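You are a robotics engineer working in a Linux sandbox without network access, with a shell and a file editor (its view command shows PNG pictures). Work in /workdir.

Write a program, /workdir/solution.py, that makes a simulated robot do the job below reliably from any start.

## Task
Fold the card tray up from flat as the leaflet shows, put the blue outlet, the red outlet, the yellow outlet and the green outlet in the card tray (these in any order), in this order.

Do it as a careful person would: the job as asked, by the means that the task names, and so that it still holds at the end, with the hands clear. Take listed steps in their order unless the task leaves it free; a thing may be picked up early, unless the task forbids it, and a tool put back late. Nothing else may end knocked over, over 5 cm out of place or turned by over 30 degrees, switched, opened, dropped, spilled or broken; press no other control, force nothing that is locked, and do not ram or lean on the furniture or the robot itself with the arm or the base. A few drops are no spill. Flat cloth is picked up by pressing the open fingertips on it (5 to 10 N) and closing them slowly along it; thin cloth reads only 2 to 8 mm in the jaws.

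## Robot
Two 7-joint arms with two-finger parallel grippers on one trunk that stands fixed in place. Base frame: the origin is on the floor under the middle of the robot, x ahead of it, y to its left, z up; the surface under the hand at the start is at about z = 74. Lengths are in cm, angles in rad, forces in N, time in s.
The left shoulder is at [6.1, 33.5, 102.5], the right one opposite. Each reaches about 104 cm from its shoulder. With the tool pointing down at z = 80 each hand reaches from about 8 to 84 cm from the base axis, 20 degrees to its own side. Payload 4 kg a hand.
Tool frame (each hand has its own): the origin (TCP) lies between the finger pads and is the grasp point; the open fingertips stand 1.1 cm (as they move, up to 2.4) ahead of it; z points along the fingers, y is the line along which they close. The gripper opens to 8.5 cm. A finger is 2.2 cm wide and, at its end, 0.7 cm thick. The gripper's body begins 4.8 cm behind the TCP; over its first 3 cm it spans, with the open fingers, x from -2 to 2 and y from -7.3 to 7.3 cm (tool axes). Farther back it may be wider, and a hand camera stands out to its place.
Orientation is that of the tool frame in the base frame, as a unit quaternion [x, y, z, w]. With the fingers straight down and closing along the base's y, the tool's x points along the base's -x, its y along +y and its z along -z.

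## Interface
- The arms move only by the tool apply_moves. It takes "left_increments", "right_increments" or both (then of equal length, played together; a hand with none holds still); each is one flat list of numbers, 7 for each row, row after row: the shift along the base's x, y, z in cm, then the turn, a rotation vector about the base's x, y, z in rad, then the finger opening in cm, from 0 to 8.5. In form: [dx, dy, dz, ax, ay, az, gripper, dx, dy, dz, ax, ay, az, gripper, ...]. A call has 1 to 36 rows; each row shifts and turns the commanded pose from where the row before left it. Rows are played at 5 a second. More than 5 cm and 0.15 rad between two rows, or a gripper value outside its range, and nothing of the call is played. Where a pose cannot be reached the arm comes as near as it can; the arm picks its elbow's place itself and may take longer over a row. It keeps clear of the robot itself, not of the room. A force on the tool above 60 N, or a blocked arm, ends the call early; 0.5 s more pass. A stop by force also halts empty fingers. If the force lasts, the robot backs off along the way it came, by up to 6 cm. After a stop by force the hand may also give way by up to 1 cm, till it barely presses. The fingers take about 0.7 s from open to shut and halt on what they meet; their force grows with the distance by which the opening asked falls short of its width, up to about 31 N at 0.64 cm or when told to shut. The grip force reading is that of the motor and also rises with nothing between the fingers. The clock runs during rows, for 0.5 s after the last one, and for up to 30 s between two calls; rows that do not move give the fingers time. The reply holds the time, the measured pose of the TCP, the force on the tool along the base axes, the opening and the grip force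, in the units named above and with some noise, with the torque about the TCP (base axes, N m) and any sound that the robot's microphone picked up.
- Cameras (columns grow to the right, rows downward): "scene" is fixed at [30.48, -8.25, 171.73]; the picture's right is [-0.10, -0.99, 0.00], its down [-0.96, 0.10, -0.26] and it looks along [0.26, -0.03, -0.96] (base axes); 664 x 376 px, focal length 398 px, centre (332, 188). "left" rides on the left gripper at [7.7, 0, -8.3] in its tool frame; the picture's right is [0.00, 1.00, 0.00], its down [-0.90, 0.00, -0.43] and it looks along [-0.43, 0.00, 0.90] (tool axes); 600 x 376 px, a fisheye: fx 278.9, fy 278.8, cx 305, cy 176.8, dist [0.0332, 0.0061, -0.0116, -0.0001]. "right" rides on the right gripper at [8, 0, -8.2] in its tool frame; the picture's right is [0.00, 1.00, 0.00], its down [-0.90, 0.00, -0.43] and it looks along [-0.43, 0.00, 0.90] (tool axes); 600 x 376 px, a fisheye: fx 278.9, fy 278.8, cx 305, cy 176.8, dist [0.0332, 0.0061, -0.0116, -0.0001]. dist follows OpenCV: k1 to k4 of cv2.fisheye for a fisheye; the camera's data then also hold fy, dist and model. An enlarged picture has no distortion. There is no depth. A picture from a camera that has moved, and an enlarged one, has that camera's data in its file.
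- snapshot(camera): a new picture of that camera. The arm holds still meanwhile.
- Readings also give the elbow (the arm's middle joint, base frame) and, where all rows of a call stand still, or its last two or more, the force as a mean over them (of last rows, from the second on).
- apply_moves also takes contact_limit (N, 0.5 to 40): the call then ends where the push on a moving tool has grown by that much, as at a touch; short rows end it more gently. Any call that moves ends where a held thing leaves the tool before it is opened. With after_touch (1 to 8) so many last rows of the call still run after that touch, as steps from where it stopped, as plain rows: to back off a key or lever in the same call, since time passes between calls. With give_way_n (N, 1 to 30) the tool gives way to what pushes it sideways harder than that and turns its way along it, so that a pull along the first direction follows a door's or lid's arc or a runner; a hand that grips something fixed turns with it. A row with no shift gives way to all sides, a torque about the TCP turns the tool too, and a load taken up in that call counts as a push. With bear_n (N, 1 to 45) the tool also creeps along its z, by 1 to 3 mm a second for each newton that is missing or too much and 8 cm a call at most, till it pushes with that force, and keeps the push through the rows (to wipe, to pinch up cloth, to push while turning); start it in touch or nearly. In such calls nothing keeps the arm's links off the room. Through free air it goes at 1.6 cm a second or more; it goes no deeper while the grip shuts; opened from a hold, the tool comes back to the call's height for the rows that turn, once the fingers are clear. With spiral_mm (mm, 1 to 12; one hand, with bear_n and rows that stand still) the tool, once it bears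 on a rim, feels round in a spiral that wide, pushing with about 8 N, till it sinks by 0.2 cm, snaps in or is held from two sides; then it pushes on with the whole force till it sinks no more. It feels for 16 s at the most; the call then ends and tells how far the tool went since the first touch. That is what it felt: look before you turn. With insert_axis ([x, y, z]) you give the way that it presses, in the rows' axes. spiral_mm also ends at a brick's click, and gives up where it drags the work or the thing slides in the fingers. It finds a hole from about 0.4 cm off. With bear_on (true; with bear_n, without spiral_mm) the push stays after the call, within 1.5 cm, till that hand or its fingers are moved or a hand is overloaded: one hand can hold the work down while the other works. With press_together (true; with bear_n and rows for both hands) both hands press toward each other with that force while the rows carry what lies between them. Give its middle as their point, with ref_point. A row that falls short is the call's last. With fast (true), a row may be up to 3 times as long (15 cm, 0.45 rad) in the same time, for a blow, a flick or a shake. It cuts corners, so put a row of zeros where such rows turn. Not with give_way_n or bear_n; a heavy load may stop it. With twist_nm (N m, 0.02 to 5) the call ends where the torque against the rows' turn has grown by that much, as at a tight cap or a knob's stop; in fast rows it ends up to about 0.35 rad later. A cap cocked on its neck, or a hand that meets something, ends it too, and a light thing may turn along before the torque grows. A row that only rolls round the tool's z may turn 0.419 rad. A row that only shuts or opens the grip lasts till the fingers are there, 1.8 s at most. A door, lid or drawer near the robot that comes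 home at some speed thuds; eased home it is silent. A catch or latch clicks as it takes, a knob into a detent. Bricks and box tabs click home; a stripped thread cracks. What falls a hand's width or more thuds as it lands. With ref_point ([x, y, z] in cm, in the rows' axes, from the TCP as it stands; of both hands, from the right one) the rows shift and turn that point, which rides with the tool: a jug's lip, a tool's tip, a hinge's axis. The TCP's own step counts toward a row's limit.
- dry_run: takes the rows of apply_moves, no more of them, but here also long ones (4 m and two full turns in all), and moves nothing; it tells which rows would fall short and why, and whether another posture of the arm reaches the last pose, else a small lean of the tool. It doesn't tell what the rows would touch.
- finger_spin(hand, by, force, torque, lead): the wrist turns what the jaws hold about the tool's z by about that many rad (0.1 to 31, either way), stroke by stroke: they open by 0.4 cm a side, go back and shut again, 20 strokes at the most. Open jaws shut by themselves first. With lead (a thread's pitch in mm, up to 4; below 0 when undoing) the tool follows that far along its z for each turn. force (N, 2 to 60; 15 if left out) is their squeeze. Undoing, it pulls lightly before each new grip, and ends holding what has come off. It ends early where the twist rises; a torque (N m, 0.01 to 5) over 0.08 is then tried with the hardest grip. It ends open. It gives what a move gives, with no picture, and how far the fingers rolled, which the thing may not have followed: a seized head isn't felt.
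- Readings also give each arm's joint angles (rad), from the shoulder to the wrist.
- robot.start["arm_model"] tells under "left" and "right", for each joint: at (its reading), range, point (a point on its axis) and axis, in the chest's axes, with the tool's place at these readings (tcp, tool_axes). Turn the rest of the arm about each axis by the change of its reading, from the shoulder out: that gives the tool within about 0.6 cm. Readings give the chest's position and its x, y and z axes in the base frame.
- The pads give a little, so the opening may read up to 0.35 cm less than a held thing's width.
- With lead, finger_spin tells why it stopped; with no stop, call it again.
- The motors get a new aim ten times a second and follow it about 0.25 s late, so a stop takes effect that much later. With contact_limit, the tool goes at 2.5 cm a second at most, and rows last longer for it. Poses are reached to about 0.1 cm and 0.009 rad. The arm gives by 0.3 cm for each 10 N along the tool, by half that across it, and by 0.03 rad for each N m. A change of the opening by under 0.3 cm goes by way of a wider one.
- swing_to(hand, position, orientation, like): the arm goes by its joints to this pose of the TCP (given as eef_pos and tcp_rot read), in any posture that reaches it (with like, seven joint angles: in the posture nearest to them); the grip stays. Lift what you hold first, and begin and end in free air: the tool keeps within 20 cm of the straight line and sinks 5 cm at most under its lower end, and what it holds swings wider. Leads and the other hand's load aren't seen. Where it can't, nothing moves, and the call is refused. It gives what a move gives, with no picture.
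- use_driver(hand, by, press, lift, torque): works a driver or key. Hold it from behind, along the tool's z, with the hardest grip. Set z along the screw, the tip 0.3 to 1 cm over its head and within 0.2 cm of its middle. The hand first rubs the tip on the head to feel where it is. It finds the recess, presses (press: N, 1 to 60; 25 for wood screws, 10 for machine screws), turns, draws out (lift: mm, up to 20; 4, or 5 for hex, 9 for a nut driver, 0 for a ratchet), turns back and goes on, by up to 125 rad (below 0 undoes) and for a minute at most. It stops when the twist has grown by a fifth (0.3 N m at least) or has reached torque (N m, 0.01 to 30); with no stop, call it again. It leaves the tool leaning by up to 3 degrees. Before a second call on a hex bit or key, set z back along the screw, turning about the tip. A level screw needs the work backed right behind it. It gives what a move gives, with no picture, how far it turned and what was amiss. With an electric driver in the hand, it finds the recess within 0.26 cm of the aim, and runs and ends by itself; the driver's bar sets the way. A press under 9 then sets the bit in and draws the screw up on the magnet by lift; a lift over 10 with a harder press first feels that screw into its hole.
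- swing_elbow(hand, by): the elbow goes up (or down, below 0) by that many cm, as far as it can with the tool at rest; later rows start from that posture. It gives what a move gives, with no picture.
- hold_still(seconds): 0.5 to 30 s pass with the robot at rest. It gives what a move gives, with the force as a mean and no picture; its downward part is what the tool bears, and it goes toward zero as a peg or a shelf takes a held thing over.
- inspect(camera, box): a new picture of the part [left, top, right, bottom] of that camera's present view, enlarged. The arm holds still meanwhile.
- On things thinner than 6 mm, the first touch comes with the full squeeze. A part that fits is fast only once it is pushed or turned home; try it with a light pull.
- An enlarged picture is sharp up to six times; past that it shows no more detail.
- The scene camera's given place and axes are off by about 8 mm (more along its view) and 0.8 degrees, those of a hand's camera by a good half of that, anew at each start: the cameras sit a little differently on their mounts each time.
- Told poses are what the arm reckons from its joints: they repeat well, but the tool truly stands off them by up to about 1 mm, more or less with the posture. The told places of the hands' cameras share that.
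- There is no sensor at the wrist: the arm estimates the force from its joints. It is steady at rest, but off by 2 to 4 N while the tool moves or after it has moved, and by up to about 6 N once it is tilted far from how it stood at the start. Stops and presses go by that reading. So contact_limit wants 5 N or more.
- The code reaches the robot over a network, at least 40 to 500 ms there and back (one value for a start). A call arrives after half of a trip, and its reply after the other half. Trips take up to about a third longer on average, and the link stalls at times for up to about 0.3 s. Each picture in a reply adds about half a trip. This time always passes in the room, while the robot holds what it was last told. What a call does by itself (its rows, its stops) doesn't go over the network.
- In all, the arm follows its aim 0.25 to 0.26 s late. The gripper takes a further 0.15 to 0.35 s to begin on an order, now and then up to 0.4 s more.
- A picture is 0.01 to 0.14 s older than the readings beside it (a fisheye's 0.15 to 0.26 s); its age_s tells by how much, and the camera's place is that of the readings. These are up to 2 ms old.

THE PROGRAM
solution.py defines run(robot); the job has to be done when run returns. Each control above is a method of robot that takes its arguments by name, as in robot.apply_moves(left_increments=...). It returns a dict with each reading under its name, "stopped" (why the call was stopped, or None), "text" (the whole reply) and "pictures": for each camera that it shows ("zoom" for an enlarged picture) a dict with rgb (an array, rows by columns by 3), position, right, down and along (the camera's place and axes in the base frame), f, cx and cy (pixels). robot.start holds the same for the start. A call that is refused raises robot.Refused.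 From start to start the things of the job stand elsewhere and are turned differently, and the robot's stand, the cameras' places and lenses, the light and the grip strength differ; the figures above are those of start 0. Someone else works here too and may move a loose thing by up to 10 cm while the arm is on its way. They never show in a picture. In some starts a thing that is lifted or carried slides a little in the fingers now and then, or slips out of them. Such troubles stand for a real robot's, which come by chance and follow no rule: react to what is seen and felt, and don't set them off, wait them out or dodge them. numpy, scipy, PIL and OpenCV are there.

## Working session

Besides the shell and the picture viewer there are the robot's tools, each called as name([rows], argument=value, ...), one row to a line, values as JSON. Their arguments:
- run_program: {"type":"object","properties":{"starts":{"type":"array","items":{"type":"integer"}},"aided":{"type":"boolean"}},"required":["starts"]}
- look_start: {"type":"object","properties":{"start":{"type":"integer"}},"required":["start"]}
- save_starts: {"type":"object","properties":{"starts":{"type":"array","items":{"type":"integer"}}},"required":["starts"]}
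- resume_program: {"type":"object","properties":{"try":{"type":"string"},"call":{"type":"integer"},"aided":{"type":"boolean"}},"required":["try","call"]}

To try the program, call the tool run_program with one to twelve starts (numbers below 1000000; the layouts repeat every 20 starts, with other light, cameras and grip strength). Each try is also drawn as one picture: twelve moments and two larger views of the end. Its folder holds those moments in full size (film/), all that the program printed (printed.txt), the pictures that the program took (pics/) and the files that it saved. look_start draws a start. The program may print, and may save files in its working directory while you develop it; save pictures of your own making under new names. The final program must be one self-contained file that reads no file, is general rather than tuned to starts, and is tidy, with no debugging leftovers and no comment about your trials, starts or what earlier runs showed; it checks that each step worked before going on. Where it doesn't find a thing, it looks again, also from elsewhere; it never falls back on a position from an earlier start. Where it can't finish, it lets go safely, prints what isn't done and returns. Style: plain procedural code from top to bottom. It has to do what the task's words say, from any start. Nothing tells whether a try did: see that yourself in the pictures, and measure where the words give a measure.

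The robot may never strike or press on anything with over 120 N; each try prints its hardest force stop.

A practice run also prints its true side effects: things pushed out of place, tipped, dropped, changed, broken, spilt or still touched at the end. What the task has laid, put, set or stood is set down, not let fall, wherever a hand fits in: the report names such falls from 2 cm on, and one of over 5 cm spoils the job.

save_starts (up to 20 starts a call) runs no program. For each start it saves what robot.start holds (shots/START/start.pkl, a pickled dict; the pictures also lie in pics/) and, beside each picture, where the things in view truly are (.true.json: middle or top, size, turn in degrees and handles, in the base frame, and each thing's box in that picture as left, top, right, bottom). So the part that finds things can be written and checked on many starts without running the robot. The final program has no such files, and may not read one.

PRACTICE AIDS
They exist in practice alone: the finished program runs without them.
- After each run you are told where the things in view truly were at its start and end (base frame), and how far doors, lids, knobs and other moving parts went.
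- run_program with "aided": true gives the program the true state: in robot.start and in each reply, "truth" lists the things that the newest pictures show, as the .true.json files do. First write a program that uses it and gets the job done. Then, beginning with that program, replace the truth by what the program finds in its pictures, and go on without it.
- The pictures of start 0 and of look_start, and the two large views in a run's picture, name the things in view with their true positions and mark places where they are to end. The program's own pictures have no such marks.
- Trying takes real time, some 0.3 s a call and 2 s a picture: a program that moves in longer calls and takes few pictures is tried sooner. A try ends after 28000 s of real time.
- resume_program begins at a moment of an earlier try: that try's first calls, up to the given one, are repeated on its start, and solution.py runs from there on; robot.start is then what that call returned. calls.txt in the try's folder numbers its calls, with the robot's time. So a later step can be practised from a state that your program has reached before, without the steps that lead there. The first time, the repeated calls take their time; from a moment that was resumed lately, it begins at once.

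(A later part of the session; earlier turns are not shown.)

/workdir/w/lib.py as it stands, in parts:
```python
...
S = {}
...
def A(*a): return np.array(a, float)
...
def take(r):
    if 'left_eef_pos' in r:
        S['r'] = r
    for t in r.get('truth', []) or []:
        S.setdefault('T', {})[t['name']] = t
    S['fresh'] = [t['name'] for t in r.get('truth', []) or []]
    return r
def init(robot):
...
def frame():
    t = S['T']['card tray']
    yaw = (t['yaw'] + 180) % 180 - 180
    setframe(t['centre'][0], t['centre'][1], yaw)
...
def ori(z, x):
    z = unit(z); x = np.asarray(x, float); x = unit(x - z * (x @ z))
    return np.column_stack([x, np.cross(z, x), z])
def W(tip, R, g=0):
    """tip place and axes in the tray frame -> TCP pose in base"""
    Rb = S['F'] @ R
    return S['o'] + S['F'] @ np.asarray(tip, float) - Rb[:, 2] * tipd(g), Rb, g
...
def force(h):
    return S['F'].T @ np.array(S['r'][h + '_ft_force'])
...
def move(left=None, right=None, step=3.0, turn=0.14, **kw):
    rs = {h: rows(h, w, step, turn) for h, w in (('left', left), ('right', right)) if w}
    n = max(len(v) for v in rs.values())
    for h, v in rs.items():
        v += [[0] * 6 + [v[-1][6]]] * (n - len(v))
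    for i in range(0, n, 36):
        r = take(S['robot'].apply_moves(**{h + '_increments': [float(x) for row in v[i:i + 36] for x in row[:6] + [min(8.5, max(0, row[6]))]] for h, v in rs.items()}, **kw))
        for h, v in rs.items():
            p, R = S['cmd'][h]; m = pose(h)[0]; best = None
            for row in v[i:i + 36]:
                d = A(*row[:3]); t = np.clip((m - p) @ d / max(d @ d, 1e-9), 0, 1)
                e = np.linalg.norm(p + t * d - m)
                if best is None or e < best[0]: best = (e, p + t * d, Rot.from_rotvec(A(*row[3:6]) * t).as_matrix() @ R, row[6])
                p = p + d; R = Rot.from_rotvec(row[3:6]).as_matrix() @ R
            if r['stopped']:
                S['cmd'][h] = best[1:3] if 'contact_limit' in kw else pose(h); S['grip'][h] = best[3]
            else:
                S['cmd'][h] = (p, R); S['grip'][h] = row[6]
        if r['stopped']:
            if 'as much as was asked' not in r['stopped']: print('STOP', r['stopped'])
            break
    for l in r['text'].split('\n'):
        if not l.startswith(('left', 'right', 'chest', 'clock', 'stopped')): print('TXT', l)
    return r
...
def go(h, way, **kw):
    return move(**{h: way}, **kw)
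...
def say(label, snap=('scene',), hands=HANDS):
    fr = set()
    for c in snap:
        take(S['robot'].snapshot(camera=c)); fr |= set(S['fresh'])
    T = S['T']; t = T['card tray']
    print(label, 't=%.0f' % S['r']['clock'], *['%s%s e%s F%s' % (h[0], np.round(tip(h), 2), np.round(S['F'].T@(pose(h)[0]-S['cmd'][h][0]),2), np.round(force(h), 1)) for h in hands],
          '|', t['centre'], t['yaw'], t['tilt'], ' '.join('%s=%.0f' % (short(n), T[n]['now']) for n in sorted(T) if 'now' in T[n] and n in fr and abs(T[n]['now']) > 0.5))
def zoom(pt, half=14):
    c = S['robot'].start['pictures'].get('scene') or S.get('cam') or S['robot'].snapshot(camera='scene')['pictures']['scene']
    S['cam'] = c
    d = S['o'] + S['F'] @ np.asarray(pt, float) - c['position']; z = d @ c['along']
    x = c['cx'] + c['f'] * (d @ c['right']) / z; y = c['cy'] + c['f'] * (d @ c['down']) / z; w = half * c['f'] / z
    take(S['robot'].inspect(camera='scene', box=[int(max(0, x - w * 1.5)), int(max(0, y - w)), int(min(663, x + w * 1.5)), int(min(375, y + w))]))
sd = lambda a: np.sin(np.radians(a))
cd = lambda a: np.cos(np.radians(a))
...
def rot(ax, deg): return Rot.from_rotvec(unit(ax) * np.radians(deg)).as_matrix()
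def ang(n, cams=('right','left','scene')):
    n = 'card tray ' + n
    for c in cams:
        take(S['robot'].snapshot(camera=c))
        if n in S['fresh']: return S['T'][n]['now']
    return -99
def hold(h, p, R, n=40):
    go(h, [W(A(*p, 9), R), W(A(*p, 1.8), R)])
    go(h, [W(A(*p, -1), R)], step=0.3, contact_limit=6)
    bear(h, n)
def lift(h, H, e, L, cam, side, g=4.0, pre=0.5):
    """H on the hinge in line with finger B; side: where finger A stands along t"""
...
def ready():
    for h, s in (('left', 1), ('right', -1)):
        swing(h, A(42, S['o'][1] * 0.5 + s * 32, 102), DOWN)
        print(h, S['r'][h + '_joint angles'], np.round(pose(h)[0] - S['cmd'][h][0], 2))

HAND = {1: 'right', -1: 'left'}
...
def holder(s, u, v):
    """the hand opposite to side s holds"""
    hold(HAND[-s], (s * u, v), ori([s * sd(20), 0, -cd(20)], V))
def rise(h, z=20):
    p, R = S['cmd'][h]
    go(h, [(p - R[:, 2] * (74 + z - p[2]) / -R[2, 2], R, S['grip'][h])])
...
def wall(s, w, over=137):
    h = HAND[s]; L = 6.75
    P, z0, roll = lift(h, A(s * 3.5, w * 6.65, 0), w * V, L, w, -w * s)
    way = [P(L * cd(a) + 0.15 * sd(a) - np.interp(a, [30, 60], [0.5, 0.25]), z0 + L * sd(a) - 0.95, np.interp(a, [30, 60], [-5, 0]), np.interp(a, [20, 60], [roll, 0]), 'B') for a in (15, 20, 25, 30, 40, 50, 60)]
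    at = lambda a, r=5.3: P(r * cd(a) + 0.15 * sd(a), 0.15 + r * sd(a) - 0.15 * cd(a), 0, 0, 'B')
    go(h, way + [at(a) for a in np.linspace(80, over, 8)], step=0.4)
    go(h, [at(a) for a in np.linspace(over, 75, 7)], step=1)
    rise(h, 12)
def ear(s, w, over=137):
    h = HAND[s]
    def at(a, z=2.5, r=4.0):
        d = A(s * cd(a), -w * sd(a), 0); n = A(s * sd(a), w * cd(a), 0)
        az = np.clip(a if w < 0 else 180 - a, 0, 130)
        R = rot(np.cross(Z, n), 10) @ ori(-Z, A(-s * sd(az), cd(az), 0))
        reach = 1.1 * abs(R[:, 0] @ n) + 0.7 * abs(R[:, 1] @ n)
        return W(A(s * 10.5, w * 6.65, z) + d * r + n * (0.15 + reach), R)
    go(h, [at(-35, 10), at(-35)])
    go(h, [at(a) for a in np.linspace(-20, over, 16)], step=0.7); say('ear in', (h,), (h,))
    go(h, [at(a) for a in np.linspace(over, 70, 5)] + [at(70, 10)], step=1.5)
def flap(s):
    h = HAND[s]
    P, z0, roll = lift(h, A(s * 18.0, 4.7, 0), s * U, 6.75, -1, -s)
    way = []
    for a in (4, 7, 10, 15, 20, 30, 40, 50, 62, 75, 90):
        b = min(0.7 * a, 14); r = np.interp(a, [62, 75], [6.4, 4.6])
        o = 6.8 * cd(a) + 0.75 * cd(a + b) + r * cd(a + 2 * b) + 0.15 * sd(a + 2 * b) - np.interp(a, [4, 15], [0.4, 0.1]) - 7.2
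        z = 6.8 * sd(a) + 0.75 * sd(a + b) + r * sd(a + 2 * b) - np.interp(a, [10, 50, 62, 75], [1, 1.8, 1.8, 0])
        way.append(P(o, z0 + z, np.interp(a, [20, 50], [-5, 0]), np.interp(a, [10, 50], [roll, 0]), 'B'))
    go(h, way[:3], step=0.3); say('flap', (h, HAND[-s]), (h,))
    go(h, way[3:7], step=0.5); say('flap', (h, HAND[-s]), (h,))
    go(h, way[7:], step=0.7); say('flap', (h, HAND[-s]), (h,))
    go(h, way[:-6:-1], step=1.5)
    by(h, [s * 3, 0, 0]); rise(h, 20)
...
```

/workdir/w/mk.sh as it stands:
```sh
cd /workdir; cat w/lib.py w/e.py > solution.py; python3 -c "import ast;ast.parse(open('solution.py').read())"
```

run_program(starts=[13], aided=true)

```text
start 13: the program ran to its end; ended at 181 s after 94 calls; force stops 1, the hardest at 61 N; side effects: shelf tray is still touched; picture: runs/013_start13/film.png
truly, at the start (base frame, cm): card tray middle [37.9, -0.8, 74.1], turned -96.0 degrees; blue outlet middle [65.1, 19.7, 76.9], turned -180.0 degrees; card tray inside top [38.3, -0.8, 74.3], turned -96.0 degrees; red outlet middle [59.6, 5.5, 76.9], turned 179.0 degrees; yellow outlet middle [64.3, -6.5, 76.9], turned 89.0 degrees; green outlet middle [63.0, -20.0, 76.9], turned -9.0 degrees; card tray left back ear middle [49.1, 11.7, 74.1], turned to 0.0 degrees (shut 90.0, open 0.0); card tray left wall top middle [39.6, 17.1, 74.1], turned to 0.0 degrees (shut 90.0, open 0.0); card tray left inner wall middle [40.0, 20.8, 74.1], turned to 0.0 degrees (shut 90.0, open 0.0); card tray left outer wall middle [39.3, 13.4, 74.1], turned to 0.0 degrees (shut 90.0, open 0.0); card tray right back ear middle [46.4, -15.2, 74.1], turned to 0.0 degrees (shut 90.0, open 0.0); card tray right outer wall middle [36.5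, -15.0, 74.1], turned to 0.0 degrees (shut 90.0, open 0.0); card tray right wall top middle [36.1, -18.7, 74.1], turned to 0.0 degrees (shut 90.0, open 0.0); card tray back wall middle [47.9, -1.8, 74.1], turned to 0.0 degrees (shut 90.0, open 0.0); card tray right inner wall middle [35.7, -22.4, 74.1], turned to 0.0 degrees (shut 90.0, open 0.0); card tray left front ear middle [29.3, 13.6, 74.1], turned to 0.0 degrees (shut 90.0, open 0.0)
truly, at the end (base frame, cm): card tray middle [38.6, 0.3, 74.1], turned -91.0 degrees; blue outlet middle [65.1, 19.7, 76.9], turned -180.0 degrees; card tray inside top [39.0, 0.3, 74.3], turned -91.0 degrees; red outlet middle [59.6, 5.5, 76.9], turned 179.0 degrees; yellow outlet middle [64.3, -6.5, 76.9], turned 89.0 degrees; green outlet middle [63.0, -20.0, 76.9], turned -9.0 degrees; card tray front wall middle [30.5, 0.5, 77.3], turned to 65.1 degrees (shut 90.0, open 0.0); card tray right front ear middle [32.8, -11.1, 78.3], turned to 70.3 degrees (shut 90.0, open 0.0); card tray back wall middle [47.2, 0.0, 76.9], turned to 54.4 degrees (shut 90.0, open 0.0); card tray left front ear middle [30.9, 14.0, 77.1], turned to 0.0 degrees (shut 90.0, open 0.0); card tray left outer wall middle [38.9, 14.5, 74.2], turned to 0.0 degrees (shut 90.0, open 0.0); card tray right outer wall middle [38.2, -14.0, 74.2], turned to 0.6 degrees (shut 90.0, open 0.0); card tray right back ear middle [46.8, -13.5, 76.8], turned to -1.4 degrees (shut 90.0, open 0.0); card tray right wall top middle [38.1, -17.7, 74.2], turned to 0.2 degrees (shut 90.0, open 0.0); card tray left wall top middle [39.0, 18.2, 74.2], turned to -0.0 degrees (shut 90.0, open 0.0); card tray left back ear middle [47.5, 13.5, 76.8], turned to -0.6 degrees (shut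 90.0, open 0.0)
truly, parts that move: card tray left back ear turns from 90 (shut) to 0 (open) degrees: 0 at the start, -0.6 to 0 on the way, -0.6 at the end; card tray left wall top turns from 90 (shut) to 0 (open) degrees: 0 at the start, 0 to 0 on the way, -0 at the end; card tray left inner wall turns from 90 (shut) to 0 (open) degrees: 0 at the start, 0 to 0 on the way, -0 at the end; card tray left outer wall turns from 90 (shut) to 0 (open) degrees: 0 at the start, 0 to 0.1 on the way, 0 at the end; card tray right back ear turns from 90 (shut) to 0 (open) degrees: 0 at the start, -3.3 to 0 on the way, -1.4 at the end; card tray right outer wall turns from 90 (shut) to 0 (open) degrees: 0 at the start, 0 to 0.7 on the way, 0.6 at the end; card tray right wall top turns from 90 (shut) to 0 (open) degrees: 0 at the start, 0 to 0.2 on the way, 0.2 at the end; card tray back wall turns from 90 (shut) to 0 (open) degrees: 0 at the start, 0 to 134.5 on the way, 54.4 at the end
 stops so far: 1, the hardest at 61 N
TXT stops so far: 1, the hardest at 61 N
TXT stops so far: 1, the hardest at 61 N
flap t=128 r[25.24  2.39  3.54] e[ 0.04 -0.11  0.04] F[ 1.4  1.3 -0.7] | [38.6, 0.3, 74.1] -91.0 0 BW=54 FW=65 RBE=-2 RFE=70 ROW=1
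TXT stops so far: 1, the hardest at 61 N
flap t=134 r[20.12  2.3   9.5 ] e[ 0.07 -0.08  0.04] F[ 0.   2.3 -1.7] | [38.6, 0.3, 74.1] -91.0 0 BW=54 FW=65 RBE=-2 RFE=70 ROW=1
TXT stops so far: 1, the hardest at 61 N
flap t=138 r[ 9.66  2.17 11.7 ] e[ 0.06 -0.17  0.08] F[ 1.   0.9 -0.6] | [38.6, 0.3, 74.1] -91.0 0 BW=54 FW=65 LBE=-1 RBE=-2 RFE=70 ROW=1
TXT stops so far: 1, the hardest at 61 N
TXT stops so far: 1, the hardest at 61 N
TXT stops so far: 1, the hardest at 61 N
flap t=145 | [38.6, 0.3, 74.1] -91.0 0 BW=54 FW=65 LBE=-1 RBE=-2 RFE=70 ROW=1
TXT stops so far: 1, the hardest at 61 N
TXT stops so far: 1, the hardest at 61 N
over t=157 r[10.26 -0.12  8.91] e[ 0.07 -0.11  0.13] F[0.2 2.1 1.2] | [38.6, 0.3, 74.1] -91.0 0 BW=54 FW=65 RBE=-1 RFE=70 ROW=1
TXT stops so far: 1, the hardest at 61 N
roll (6.3, 8.3, 6, 12) t=159 r[ 9.35 -0.19  7.77] e[ 0.12 -0.18  0.09] F[-0.3  1.4  0.3] | [38.6, 0.3, 74.1] -91.0 0 BW=54 FW=65 RBE=-1 RFE=70 ROW=1
TXT stops so far: 1, the hardest at 61 N
roll (6.0, 7.25, 6, 12) t=162 r[ 9.06 -0.17  6.78] e[ 0.13 -0.17  0.15] F[1.2 2.  2.1] | [38.6, 0.3, 74.1] -91.0 0 BW=54 FW=65 RBE=-1 RFE=70 ROW=1
TXT stops so far: 1, the hardest at 61 N
roll (6.2, 5.75, 5.1, 12) t=165 r[ 8.78 -0.15  5.38] e[ 0.09 -0.14  0.16] F[ 1.4  1.7 -0.4] | [38.6, 0.3, 74.1] -91.0 0 BW=54 FW=65 RBE=-1 RFE=70 ROW=1
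TXT stops so far: 1, the hardest at 61 N
roll (7.1, 4.2, 4, 10) t=168 r[ 9.21 -0.15  3.98] e[ 0.16 -0.15  0.14] F[0.1 2.4 0.3] | [38.6, 0.3, 74.1] -91.0 0 BW=54 FW=65 RBE=-1 RFE=70 ROW=1
TXT stops so far: 1, the hardest at 61 N
roll (8.5, 3.0, 2.45, 5) t=170 r[ 9.88 -0.1   3.06] e[ 0.16 -0.09  0.16] F[ 1.4  2.7 -0.9] | [38.6, 0.3, 74.1] -91.0 0 BW=54 FW=65 RBE=-1 RFE=70 ROW=1
TXT stops so far: 1, the hardest at 61 N
roll (9.5, 2.5, 1.5, 0) t=173 r[10.43 -0.15  2.71] e[ 0.18 -0.16  0.21] F[0.7 1.1 0.2] | [38.6, 0.3, 74.1] -91.0 0 BW=54 FW=65 RBE=-1 RFE=70 ROW=1
TXT stops so far: 1, the hardest at 61 N
roll (10.2, 2.5, 0.5, 0) t=175 r[10.65 -0.11  2.59] e[ 0.2  -0.12  0.09] F[1.5 1.  1.4] | [38.6, 0.3, 74.1] -91.0 0 BW=54 FW=65 RBE=-1 RFE=70 ROW=1
TXT stops so far: 1, the hardest at 61 N
TXT stops so far: 1, the hardest at 61 N
roll t=179 | [38.6, 0.3, 74.1] -91.0 0 BW=54 FW=65 LBE=-1 RBE=-1 RFE=70 ROW=1
```

```bash
cd /workdir; grep -v "stops so far" runs/013_start13/printed.txt | head -12 | cut -c1-330; ls runs/013_start13/pics/*.png | head -24 | tr '\n' ' '
```

```text
left [-0.691, 0.265, -0.911, 1.751, 0.222, 1.236, -0.278] [ 0.02 -0.02 -0.01]
right [-0.714, 0.269, -0.918, 1.749, 0.229, 1.237, -0.258] [-0.02  0.01  0.03]
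front t=50 | [38.1, -0.9, 74.1] -95.0 0 FW=68
back t=82 | [38.1, -0.8, 74.1] -95.0 0 BW=70 FW=68 LBE=-1 RBE=-1
STOP stopped in row 10 (right hand): the force on the tool passed its limit at 61 N (the readings are from after the stop); the commanded pose is now the measured one
ear in t=93 r[ 8.44 -3.05  2.52] e[-0.04 -0.09  0.03] F[1.4 2.  1.4] | [38.5, -0.7, 74.1] -93.0 0 BW=70 FW=66 LBE=-1 RBE=-1 RFE=135
ear t=98 | [38.5, -0.7, 74.1] -93.0 0 BW=70 FW=65 LBE=-1 RBE=-1 RFE=71
ear in t=109 r[8.56 2.85 2.48] e[ 0.14 -0.16 -0.02] F[0.  3.  0.3] | [38.6, -0.7, 74.1] -92.0 0 BW=54 FW=65 RBE=-2 RFE=70
ear t=114 | [38.6, -0.7, 74.1] -92.0 0 BW=54 FW=65 RBE=-2 RFE=70
flap t=128 r[25.24  2.39  3.54] e[ 0.04 -0.11  0.04] F[ 1.4  1.3 -0.7] | [38.6, 0.3, 74.1] -91.0 0 BW=54 FW=65 RBE=-2 RFE=70 ROW=1
flap t=134 r[20.12  2.3   9.5 ] e[ 0.07 -0.08  0.04] F[ 0.   2.3 -1.7] | [38.6, 0.3, 74.1] -91.0 0 BW=54 FW=65 RBE=-2 RFE=70 ROW=1
flap t=138 r[ 9.66  2.17 11.7 ] e[ 0.06 -0.17  0.08] F[ 1.   0.9 -0.6] | [38.6, 0.3, 74.1] -91.0 0 BW=54 FW=65 LBE=-1 RBE=-2 RFE=70 ROW=1
runs/013_start13/pics/000_left.png runs/013_start13/pics/000_right.png runs/013_start13/pics/000_scene.png runs/013_start13/pics/021_left.png runs/013_start13/pics/022_right.png runs/013_start13/pics/041_left.png runs/013_start13/pics/042_right.png runs/013_start13/pics/046_right.png runs/013_start13/pics/048_left.png runs/013_start13/pics/049_right.png runs/013_start13/pics/054_right.png runs/013_start13/pics/056_left.png runs/013_start13/pics/057_right.png runs/013_start13/pics/058_zoom.png runs/013_start13/pics/068_right.png runs/013_start13/pics/069_left.png runs/013_start13/pics/071_right.png runs/013_start13/pics/072_left.png runs/013_start13/pics/075_right.png runs/013_start13/pics/076_left.png runs/013_start13/pics/080_left.png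 runs/013_start13/pics/081_right.png runs/013_start13/pics/083_zoom.png runs/013_start13/pics/087_right.png 
```

View /workdir/runs/013_start13/film.png

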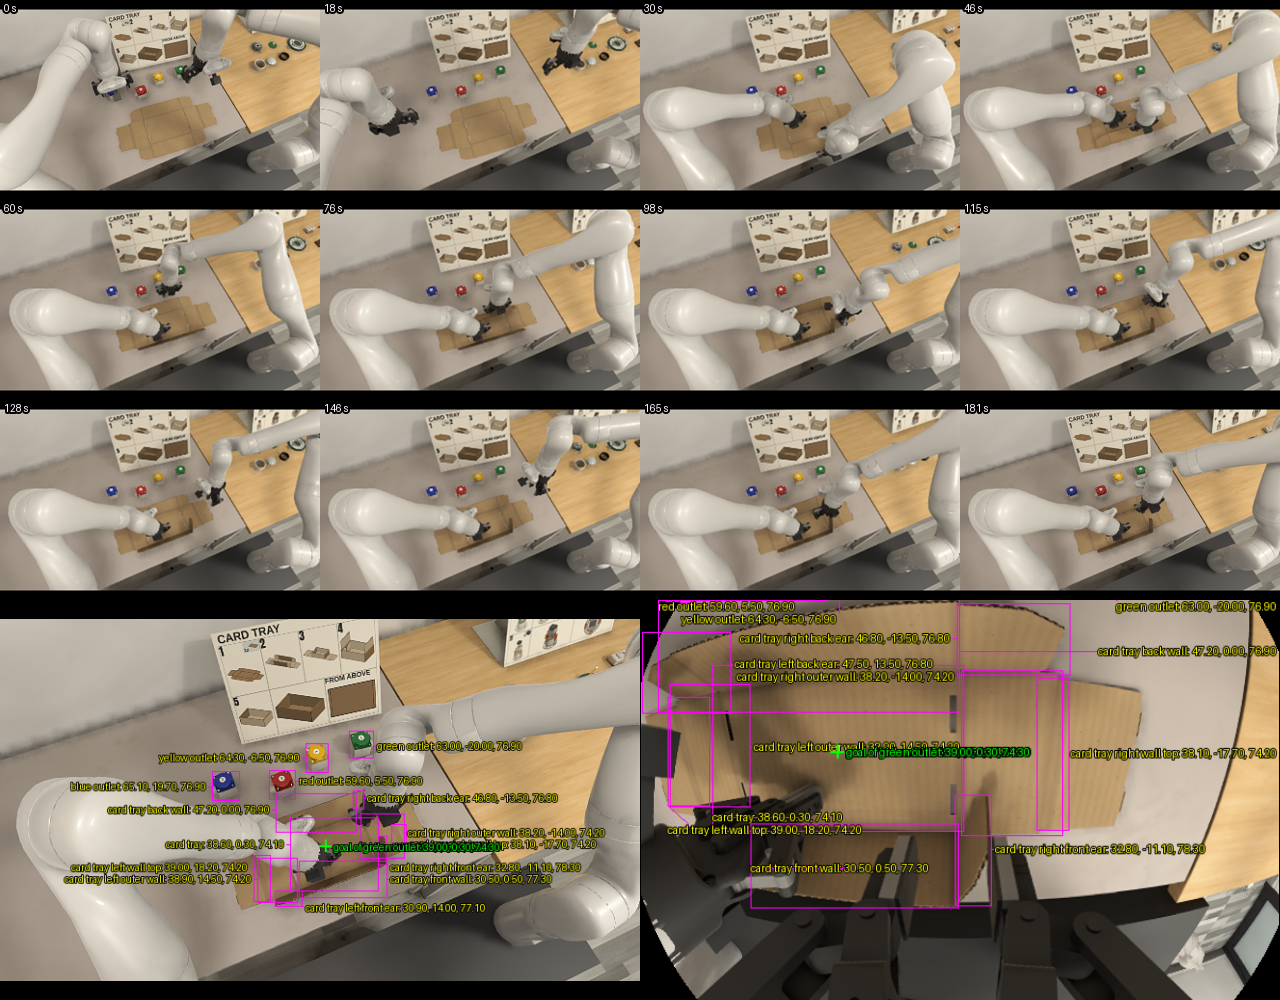

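```bash
cd /workdir; sed -i "s/('left', 'right', 'chest', 'clock', 'stopped'))/('left', 'right', 'chest', 'clock', 'stopped')) and 'so far' not in l/" w/lib.py; cat > w/e.py <<'E'
def run(robot):
    init(robot)
    ready()
    holder(1,-2.5,4.5)
    s,w=1,-1
    h = HAND[s]; L = 6.75
    P, z0, roll = lift(h, A(s * 3.5, w * 6.65, 0), w * V, L, w, -w * s)
    way = [P(L * cd(a) + 0.15 * sd(a) - np.interp(a, [30, 60], [0.5, 0.25]), z0 + L * sd(a) - 0.95, np.interp(a, [30, 60], [-5, 0]), np.interp(a, [20, 60], [roll, 0]), 'B') for a in (15, 20, 25, 30, 40, 50, 60)]
    at = lambda a, r=5.3: P(r * cd(a) + 0.15 * sd(a), 0.15 + r * sd(a) - 0.15 * cd(a), 0, 0, 'B')
    go(h,way,step=0.4)
    for over,dwell in ((110,0),(110,0),(110,8),(137,0),(137,0),(137,8),(155,0),(170,0),(178,0)):
        go(h,[at(a) for a in np.linspace(80, over, 8)], step=0.8)
        if dwell: robot.hold_still(seconds=dwell)
        a1=ang('front wall'); f=np.round(force(h),1)
        go(h, [at(a) for a in np.linspace(over, 40, 7)], step=1.5)
        a2=ang('front wall'); robot.hold_still(seconds=5)
        print(over,dwell,a1,f,a2,ang('front wall'))
E
sh w/mk.sh
```

```text
(no output)
```

run_program(starts=[13,17], aided=true)

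```text
start 13: the program ran to its end; ended at 172 s after 67 calls; force stops 0; side effects: shelf tray is still touched; shelf tray front is still touched; picture: runs/014_start13/film.png
truly, at the start (base frame, cm): card tray middle [37.9, -0.8, 74.1], turned -96.0 degrees; blue outlet middle [65.1, 19.7, 76.9], turned -180.0 degrees; card tray inside top [38.3, -0.8, 74.3], turned -96.0 degrees; red outlet middle [59.6, 5.5, 76.9], turned 179.0 degrees; yellow outlet middle [64.3, -6.5, 76.9], turned 89.0 degrees; green outlet middle [63.0, -20.0, 76.9], turned -9.0 degrees; card tray left back ear middle [49.1, 11.7, 74.1], turned to 0.0 degrees (shut 90.0, open 0.0); card tray left wall top middle [39.6, 17.1, 74.1], turned to 0.0 degrees (shut 90.0, open 0.0); card tray left inner wall middle [40.0, 20.8, 74.1], turned to 0.0 degrees (shut 90.0, open 0.0); card tray left outer wall middle [39.3, 13.4, 74.1], turned to 0.0 degrees (shut 90.0, open 0.0); card tray right back ear middle [46.4, -15.2, 74.1], turned to 0.0 degrees (shut 90.0, open 0.0); card tray right outer wall middle [36.5, -15.0, 74.1], turned to 0.0 degrees (shut 90.0, open 0.0); card tray right wall top middle [36.1, -18.7, 74.1], turned to 0.0 degrees (shut 90.0, open 0.0); card tray back wall middle [47.9, -1.8, 74.1], turned to 0.0 degrees (shut 90.0, open 0.0); card tray right inner wall middle [35.7, -22.4, 74.1], turned to 0.0 degrees (shut 90.0, open 0.0); card tray left front ear middle [29.3, 13.6, 74.1], turned to 0.0 degrees (shut 90.0, open 0.0)
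truly, at the end (base frame, cm): card tray middle [38.3, -1.2, 74.1], turned -95.0 degrees; blue outlet middle [65.1, 19.7, 76.9], turned -180.0 degrees; card tray inside top [38.7, -1.2, 74.3], turned -95.0 degrees; red outlet middle [59.6, 5.5, 76.9], turned 179.0 degrees; yellow outlet middle [64.3, -6.5, 76.9], turned 89.0 degrees; green outlet middle [63.0, -20.0, 76.9], turned -9.0 degrees; card tray front wall middle [34.6, -0.9, 76.0], turned to 146.8 degrees (shut 90.0, open 0.0); card tray back wall middle [48.4, -2.1, 74.2], turned to 0.1 degrees (shut 90.0, open 0.0); card tray right front ear middle [32.3, -13.5, 77.6], turned to -41.0 degrees (shut 90.0, open 0.0); card tray right outer wall middle [37.1, -15.4, 74.2], turned to 0.0 degrees (shut 90.0, open 0.0); card tray left back ear middle [49.4, 11.4, 74.2], turned to 0.1 degrees (shut 90.0, open 0.0); card tray left outer wall middle [39.6, 13.0, 74.2], turned to 0.0 degrees (shut 90.0, open 0.0); card tray left front ear middle [34.5, 11.9, 77.6], turned to -41.0 degrees (shut 90.0, open 0.0); card tray right wall top middle [36.8, -19.1, 74.2], turned to -0.0 degrees (shut 90.0, open 0.0); card tray left wall top middle [39.9, 16.7, 74.2], turned to -0.0 degrees (shut 90.0, open 0.0); card tray right back ear middle [47.1, -15.5, 74.2], turned to 0.0 degrees (shut 90.0, open 0.0)
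truly, parts that move: card tray left back ear turns from 90 (shut) to 0 (open) degrees: 0 at the start, 0 to 0.1 on the way, 0.1 at the end; card tray left wall top turns from 90 (shut) to 0 (open) degrees: 0 at the start, 0 to 0 on the way, -0 at the end; card tray left inner wall turns from 90 (shut) to 0 (open) degrees: 0 at the start, 0 to 0 on the way, -0 at the end; card tray left outer wall turns from 90 (shut) to 0 (open) degrees: 0 at the start, 0 to 0.1 on the way, 0 at the end; card tray right back ear turns from 90 (shut) to 0 (open) degrees: 0 at the start, 0 to 0 on the way, 0 at the end; card tray right outer wall turns from 90 (shut) to 0 (open) degrees: 0 at the start, 0 to 0 on the way, 0 at the end; card tray right wall top turns from 90 (shut) to 0 (open) degrees: 0 at the start, 0 to 0 on the way, -0 at the end; card tray back wall turns from 90 (shut) to 0 (open) degrees: 0 at the start, 0 to 0.1 on the way, 0.1 at the end
left [-0.691, 0.265, -0.911, 1.751, 0.222, 1.236, -0.278] [ 0.02 -0.02 -0.01]
right [-0.714, 0.269, -0.918, 1.749, 0.229, 1.237, -0.258] [-0.02  0.01  0.03]
110 0 103.7 [-0.7 -1.8  1.1] 52.3 52.3
110 0 103.7 [-1.1 -3.2  0.7] 55.5 55.5
110 8 103.2 [ 1.1 -1.2  2.6] 59.8 59.8
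137 0 130.0 [-0.2 -1.1  3.8] 67.9 67.8
137 0 130.3 [-0.2  0.1  3.6] 71.4 71.4
137 8 130.2 [ 0.6 -0.5  3.4] 76.9 76.9
STOP stopped in row 4 (right hand): the held thing left the tool; the commanded pose is now the measured one
155 0 143.5 [ 1.8 -5.5 14.6] 133.0 133.0
STOP stopped in row 5 (right hand): the held thing left the tool; the commanded pose is now the measured one
170 0 160.7 [ 1.5 -3.3 16.7] 145.1 145.1
STOP stopped in row 5 (right hand): the held thing left the tool; the commanded pose is now the measured one
178 0 161.9 [ 3.3 -8.4 31.1] 146.8 146.8

start 17: the program ran to its end; ended at 175 s after 67 calls; force stops 0; side effects: shelf tray is still touched; shelf tray front is still touched; picture: runs/014_start17/film.png
truly, at the start (base frame, cm): card tray middle [42.8, 3.5, 74.1], turned -69.0 degrees; blue outlet middle [60.0, 18.5, 76.9], turned -35.0 degrees; card tray inside top [43.2, 3.6, 74.3], turned -69.0 degrees; red outlet middle [61.9, 6.3, 76.9], turned -148.0 degrees; yellow outlet middle [64.3, -8.3, 76.9], turned -113.0 degrees; green outlet middle [64.4, -19.6, 76.9], turned 107.0 degrees; card tray left back ear middle [47.4, 19.6, 74.1], turned to 0.0 degrees (shut 90.0, open 0.0); card tray left outer wall middle [37.8, 16.8, 74.1], turned to 0.0 degrees (shut 90.0, open 0.0); card tray left wall top middle [36.5, 20.3, 74.1], turned to 0.0 degrees (shut 90.0, open 0.0); card tray right inner wall middle [50.5, -16.8, 74.1], turned to 0.0 degrees (shut 90.0, open 0.0); card tray back wall middle [52.3, 7.0, 74.1], turned to 0.0 degrees (shut 90.0, open 0.0); card tray left inner wall middle [35.2, 23.8, 74.1], turned to 0.0 degrees (shut 90.0, open 0.0); card tray right wall top middle [49.2, -13.3, 74.1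], turned to 0.0 degrees (shut 90.0, open 0.0); card tray right outer wall middle [47.8, -9.8, 74.1], turned to 0.0 degrees (shut 90.0, open 0.0); card tray right front ear middle [38.3, -12.6, 74.1], turned to 0.0 degrees (shut 90.0, open 0.0); card tray left front ear middle [28.8, 12.6, 74.1], turned to 0.0 degrees (shut 90.0, open 0.0)
truly, at the end (base frame, cm): card tray middle [43.4, 3.2, 74.1], turned -69.0 degrees; blue outlet middle [60.0, 18.5, 76.9], turned -35.0 degrees; card tray inside top [43.8, 3.4, 74.3], turned -69.0 degrees; red outlet middle [61.9, 6.3, 76.9], turned -148.0 degrees; yellow outlet middle [64.3, -8.3, 76.9], turned -113.0 degrees; green outlet middle [64.4, -19.6, 76.9], turned 107.0 degrees; card tray front wall middle [39.6, 1.8, 76.4], turned to 138.8 degrees (shut 90.0, open 0.0); card tray back wall middle [52.8, 6.9, 74.2], turned to 0.1 degrees (shut 90.0, open 0.0); card tray right front ear middle [43.0, -10.7, 77.7], turned to -38.7 degrees (shut 90.0, open 0.0); card tray right outer wall middle [48.6, -10.0, 74.2], turned to 0.0 degrees (shut 90.0, open 0.0); card tray left back ear middle [47.8, 19.4, 74.2], turned to 0.1 degrees (shut 90.0, open 0.0); card tray left outer wall middle [38.2, 16.5, 74.2], turned to 0.0 degrees (shut 90.0, open 0.0); card tray left front ear middle [33.7, 13.2, 77.7], turned to -38.7 degrees (shut 90.0, open 0.0); card tray right wall top middle [49.9, -13.5, 74.2], turned to -0.0 degrees (shut 90.0, open 0.0); card tray left wall top middle [36.9, 20.0, 74.2], turned to -0.0 degrees (shut 90.0, open 0.0); card tray right back ear middle [57.5, -5.7, 74.2], turned to 0.0 degrees (shut 90.0, open 0.0)
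truly, parts that move: card tray left back ear turns from 90 (shut) to 0 (open) degrees: 0 at the start, 0 to 0.1 on the way, 0.1 at the end; card tray left outer wall turns from 90 (shut) to 0 (open) degrees: 0 at the start, 0 to 0.1 on the way, 0 at the end; card tray left wall top turns from 90 (shut) to 0 (open) degrees: 0 at the start, 0 to 0 on the way, -0 at the end; card tray right inner wall turns from 90 (shut) to 0 (open) degrees: 0 at the start, 0 to 0 on the way, 0 at the end; card tray back wall turns from 90 (shut) to 0 (open) degrees: 0 at the start, 0 to 0.1 on the way, 0.1 at the end; card tray left inner wall turns from 90 (shut) to 0 (open) degrees: 0 at the start, 0 to 0 on the way, -0 at the end; card tray right wall top turns from 90 (shut) to 0 (open) degrees: 0 at the start, 0 to 0 on the way, -0 at the end; card tray right outer wall turns from 90 (shut) to 0 (open) degrees: 0 at the start, 0 to 0 on the way, 0 at the end
left [-0.775, 0.267, -0.937, 1.756, 0.225, 1.229, -0.216] [ 0.   -0.01 -0.02]
right [-0.44, 0.211, -0.618, 1.752, 0.127, 1.223, -0.208] [ 0.   -0.03  0.01]
110 0 104.6 [-1.  -2.5  3.5] 52.9 52.9
110 0 105.0 [ 0.4 -2.3  3.4] 56.2 56.2
110 8 104.9 [-0.1 -3.3  3.4] 60.9 60.9
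137 0 132.4 [ 0.3 -1.2  3.1] 69.7 69.7
137 0 132.1 [ 0.6 -2.1  2.8] 72.8 72.8
137 8 131.9 [ 1.3 -1.8  2.2] 77.8 77.8
155 0 144.9 [ 0.2 -7.6 14.9] 82.2 82.2
170 0 157.8 [ 0.5 -8.5 24.7] 87.8 87.8
STOP stopped in row 6 (right hand): the held thing left the tool; the commanded pose is now the measured one
178 0 161.6 [ 2.1 -8.5 25.6] 138.8 138.8
```

```bash
cd /workdir; python3 - <<'E'
s=open('w/e.py').read()
a=s.index('    for over,dwell')
s=s[:a]+'''    go(h,[at(a) for a in np.linspace(80, 137, 8)], step=0.8)
    for over,dwell,n,back in ((137,0,0,0),(137,0,1,100),(137,0,3,100),(137,0,3,120),(137,30,0,0),(137,30,0,0),(137,0,3,70),(137,0,3,70),(137,0,6,70),(143,0,0,0)):
        go(h,[at(a) for a in np.linspace(80, over, 8)], step=1.5)
        if dwell: robot.hold_still(seconds=dwell)
        if n: go(h,([at(a) for a in np.linspace(over,back,5)]+[at(a) for a in np.linspace(back,over,5)]+[at(over)])*n, step=2)
        a1=ang('front wall'); f=np.round(force(h),1)
        go(h, [at(a) for a in np.linspace(over, 40, 7)], step=1.5)
        a2=ang('front wall')
        print(over,dwell,n,back,'|',a1,f,a2,S['T']['card tray right front ear']['now'],S['r']['clock'])
'''
open('w/e.py','w').write(s)
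E
sh w/mk.sh
```

```text
(no output)
```

run_program(starts=[13], aided=true)

```text
start 13: the program ran to its end; ended at 211 s after 61 calls; force stops 0; side effects: shelf tray is still touched; picture: runs/015_start13/film.png
truly, at the start (base frame, cm): card tray middle [37.9, -0.8, 74.1], turned -96.0 degrees; blue outlet middle [65.1, 19.7, 76.9], turned -180.0 degrees; card tray inside top [38.3, -0.8, 74.3], turned -96.0 degrees; red outlet middle [59.6, 5.5, 76.9], turned 179.0 degrees; yellow outlet middle [64.3, -6.5, 76.9], turned 89.0 degrees; green outlet middle [63.0, -20.0, 76.9], turned -9.0 degrees; card tray left back ear middle [49.1, 11.7, 74.1], turned to 0.0 degrees (shut 90.0, open 0.0); card tray left wall top middle [39.6, 17.1, 74.1], turned to 0.0 degrees (shut 90.0, open 0.0); card tray left inner wall middle [40.0, 20.8, 74.1], turned to 0.0 degrees (shut 90.0, open 0.0); card tray left outer wall middle [39.3, 13.4, 74.1], turned to 0.0 degrees (shut 90.0, open 0.0); card tray right back ear middle [46.4, -15.2, 74.1], turned to 0.0 degrees (shut 90.0, open 0.0); card tray right outer wall middle [36.5, -15.0, 74.1], turned to 0.0 degrees (shut 90.0, open 0.0); card tray right wall top middle [36.1, -18.7, 74.1], turned to 0.0 degrees (shut 90.0, open 0.0); card tray back wall middle [47.9, -1.8, 74.1], turned to 0.0 degrees (shut 90.0, open 0.0); card tray right inner wall middle [35.7, -22.4, 74.1], turned to 0.0 degrees (shut 90.0, open 0.0); card tray left front ear middle [29.3, 13.6, 74.1], turned to 0.0 degrees (shut 90.0, open 0.0)
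truly, at the end (base frame, cm): card tray middle [38.4, -1.2, 74.1], turned -95.0 degrees; blue outlet middle [65.1, 19.7, 76.9], turned -180.0 degrees; card tray inside top [38.8, -1.3, 74.3], turned -95.0 degrees; red outlet middle [59.6, 5.5, 76.9], turned 179.0 degrees; yellow outlet middle [64.3, -6.5, 76.9], turned 89.0 degrees; green outlet middle [63.0, -20.0, 76.9], turned -9.0 degrees; card tray back wall middle [48.4, -2.1, 74.2], turned to 0.1 degrees (shut 90.0, open 0.0); card tray front wall middle [31.1, -0.6, 77.5], turned to 79.5 degrees (shut 90.0, open 0.0); card tray right front ear middle [29.9, -14.0, 77.4], turned to -1.0 degrees (shut 90.0, open 0.0); card tray left back ear middle [49.4, 11.4, 74.2], turned to 0.1 degrees (shut 90.0, open 0.0); card tray left outer wall middle [39.6, 13.0, 74.2], turned to 0.1 degrees (shut 90.0, open 0.0); card tray left wall top middle [39.9, 16.7, 74.2], turned to -0.0 degrees (shut 90.0, open 0.0); card tray left front ear middle [32.2, 12.8, 77.4], turned to -1.0 degrees (shut 90.0, open 0.0); card tray right outer wall middle [37.1, -15.4, 74.2], turned to 0.0 degrees (shut 90.0, open 0.0); card tray right back ear middle [47.1, -15.5, 74.2], turned to 0.0 degrees (shut 90.0, open 0.0); card tray right wall top middle [36.8, -19.1, 74.2], turned to -0.0 degrees (shut 90.0, open 0.0)
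truly, parts that move: card tray left back ear turns from 90 (shut) to 0 (open) degrees: 0 at the start, 0 to 0.1 on the way, 0.1 at the end; card tray left wall top turns from 90 (shut) to 0 (open) degrees: 0 at the start, 0 to 0 on the way, -0 at the end; card tray left inner wall turns from 90 (shut) to 0 (open) degrees: 0 at the start, 0 to 0 on the way, -0 at the end; card tray left outer wall turns from 90 (shut) to 0 (open) degrees: 0 at the start, 0 to 0.1 on the way, 0.1 at the end; card tray right back ear turns from 90 (shut) to 0 (open) degrees: 0 at the start, 0 to 0 on the way, 0 at the end; card tray right outer wall turns from 90 (shut) to 0 (open) degrees: 0 at the start, 0 to 0 on the way, 0 at the end; card tray right wall top turns from 90 (shut) to 0 (open) degrees: 0 at the start, 0 to 0 on the way, -0 at the end; card tray back wall turns from 90 (shut) to 0 (open) degrees: 0 at the start, 0 to 0.1 on the way, 0.1 at the end
left [-0.691, 0.265, -0.911, 1.751, 0.222, 1.236, -0.278] [ 0.02 -0.02 -0.01]
right [-0.714, 0.269, -0.918, 1.749, 0.229, 1.237, -0.258] [-0.02  0.01  0.03]
137 0 0 0 | 132.8 [ 0.5 -0.6  3.8] 71.0 -0.0 50.1
137 0 1 100 | 132.8 [-1.3 -1.   3.5] 75.5 -0.0 58.6
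137 0 3 100 | 132.7 [-0.5  0.5  3. ] 77.4 -0.0 71.5
137 0 3 120 | 132.5 [-1.4 -1.2  3.4] 78.0 -0.0 84.7
137 30 0 0 | 132.4 [0.6 0.6 3.5] 78.2 0.0 120.9
137 30 0 0 | 132.5 [-1.3 -0.2  2.8] 78.3 0.0 157.2
137 0 3 70 | 131.7 [-0.5  0.2  1.9] 78.3 0.0 170.2
137 0 3 70 | 131.7 [-0.6  0.1  2.4] 78.3 0.0 183.2
137 0 6 70 | 131.2 [-0.7  0.9  2.3] 78.3 0.0 203.5
143 0 0 0 | 136.5 [-0.2 -3.1  7. ] 79.5 -1.0 210.4
```

```bash
cd /workdir; python3 - <<'E'
s=open('w/lib.py').read()
s=s.replace("""    go(h, [at(a) for a in np.linspace(over, 75, 7)], step=1)
    rise(h, 12)""","""    take(S['robot'].hold_still(seconds=8))
    go(h, [at(a) for a in np.linspace(over, 60, 7)], step=1.5)
    rise(h, 12)""")
a=s.index('def ear('); b=s.index('def flap(')
s=s[:a]+'''def ear(s, w, over=152):
    h = HAND[s]
    R = ori(-Z, A(-s * w * 0.64, 0.77, 0))
    def at(a, r=3.9):
        d = A(s * cd(a), -w * sd(a), 0); n = A(s * sd(a), w * cd(a), 0)
        z = np.interp(a, [80, 125], [3.8, 1.6])
        reach = 1.1 * abs(R[:, 0] @ n) + 0.9 * abs(R[:, 1] @ n)
        return W(A(s * 10.5, w * (6.65 + 0.2 * z), z) + d * r + n * (0.15 + reach), R)
    go(h, [W([s * 14.3, w * 12, 10], R)])
    go(h, [W([s * 14.3, w * 12, 3.8], R)], contact_limit=10)
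    go(h, [at(a) for a in np.linspace(0, over, 16)], step=0.8); say('ear in', (h,), (h,))
    take(S['robot'].hold_still(seconds=6))
    go(h, [at(a) for a in np.linspace(over, 65, 7)], step=1.5); rise(h, 12)
def holder2(s):
    R = rot(V, -s * 10) @ ori(-Z, A(-s, 1, 0))
    hold(HAND[-s], (-s * 4, 0), R)
'''+s[b:]
open('w/lib.py','w').write(s)
E
cat > w/e.py <<'E'
def run(robot):
    init(robot)
    ready()
    B=('left','right')
    holder(1,-2.5,3); wall(1,-1); say('front',B,())
    rise('left',6); holder(1,-2.5,-3); frame(); wall(1,1); say('back',B,())
    go('right',[W([12,0,15],ori(-Z,V))])
    rise('left',10); holder2(1); say('hold',B,())
    frame(); ear(1,-1); say('ear',B,()); ear(1,1); say('ear',B,()); zoom([3,0,3])
    frame(); flap(1); say('flap',B,()); zoom([3,0,3])
    frame(); roll(1); say('roll',B,()); zoom([3,0,3])
E
sh w/mk.sh
```

```text
(no output)
```

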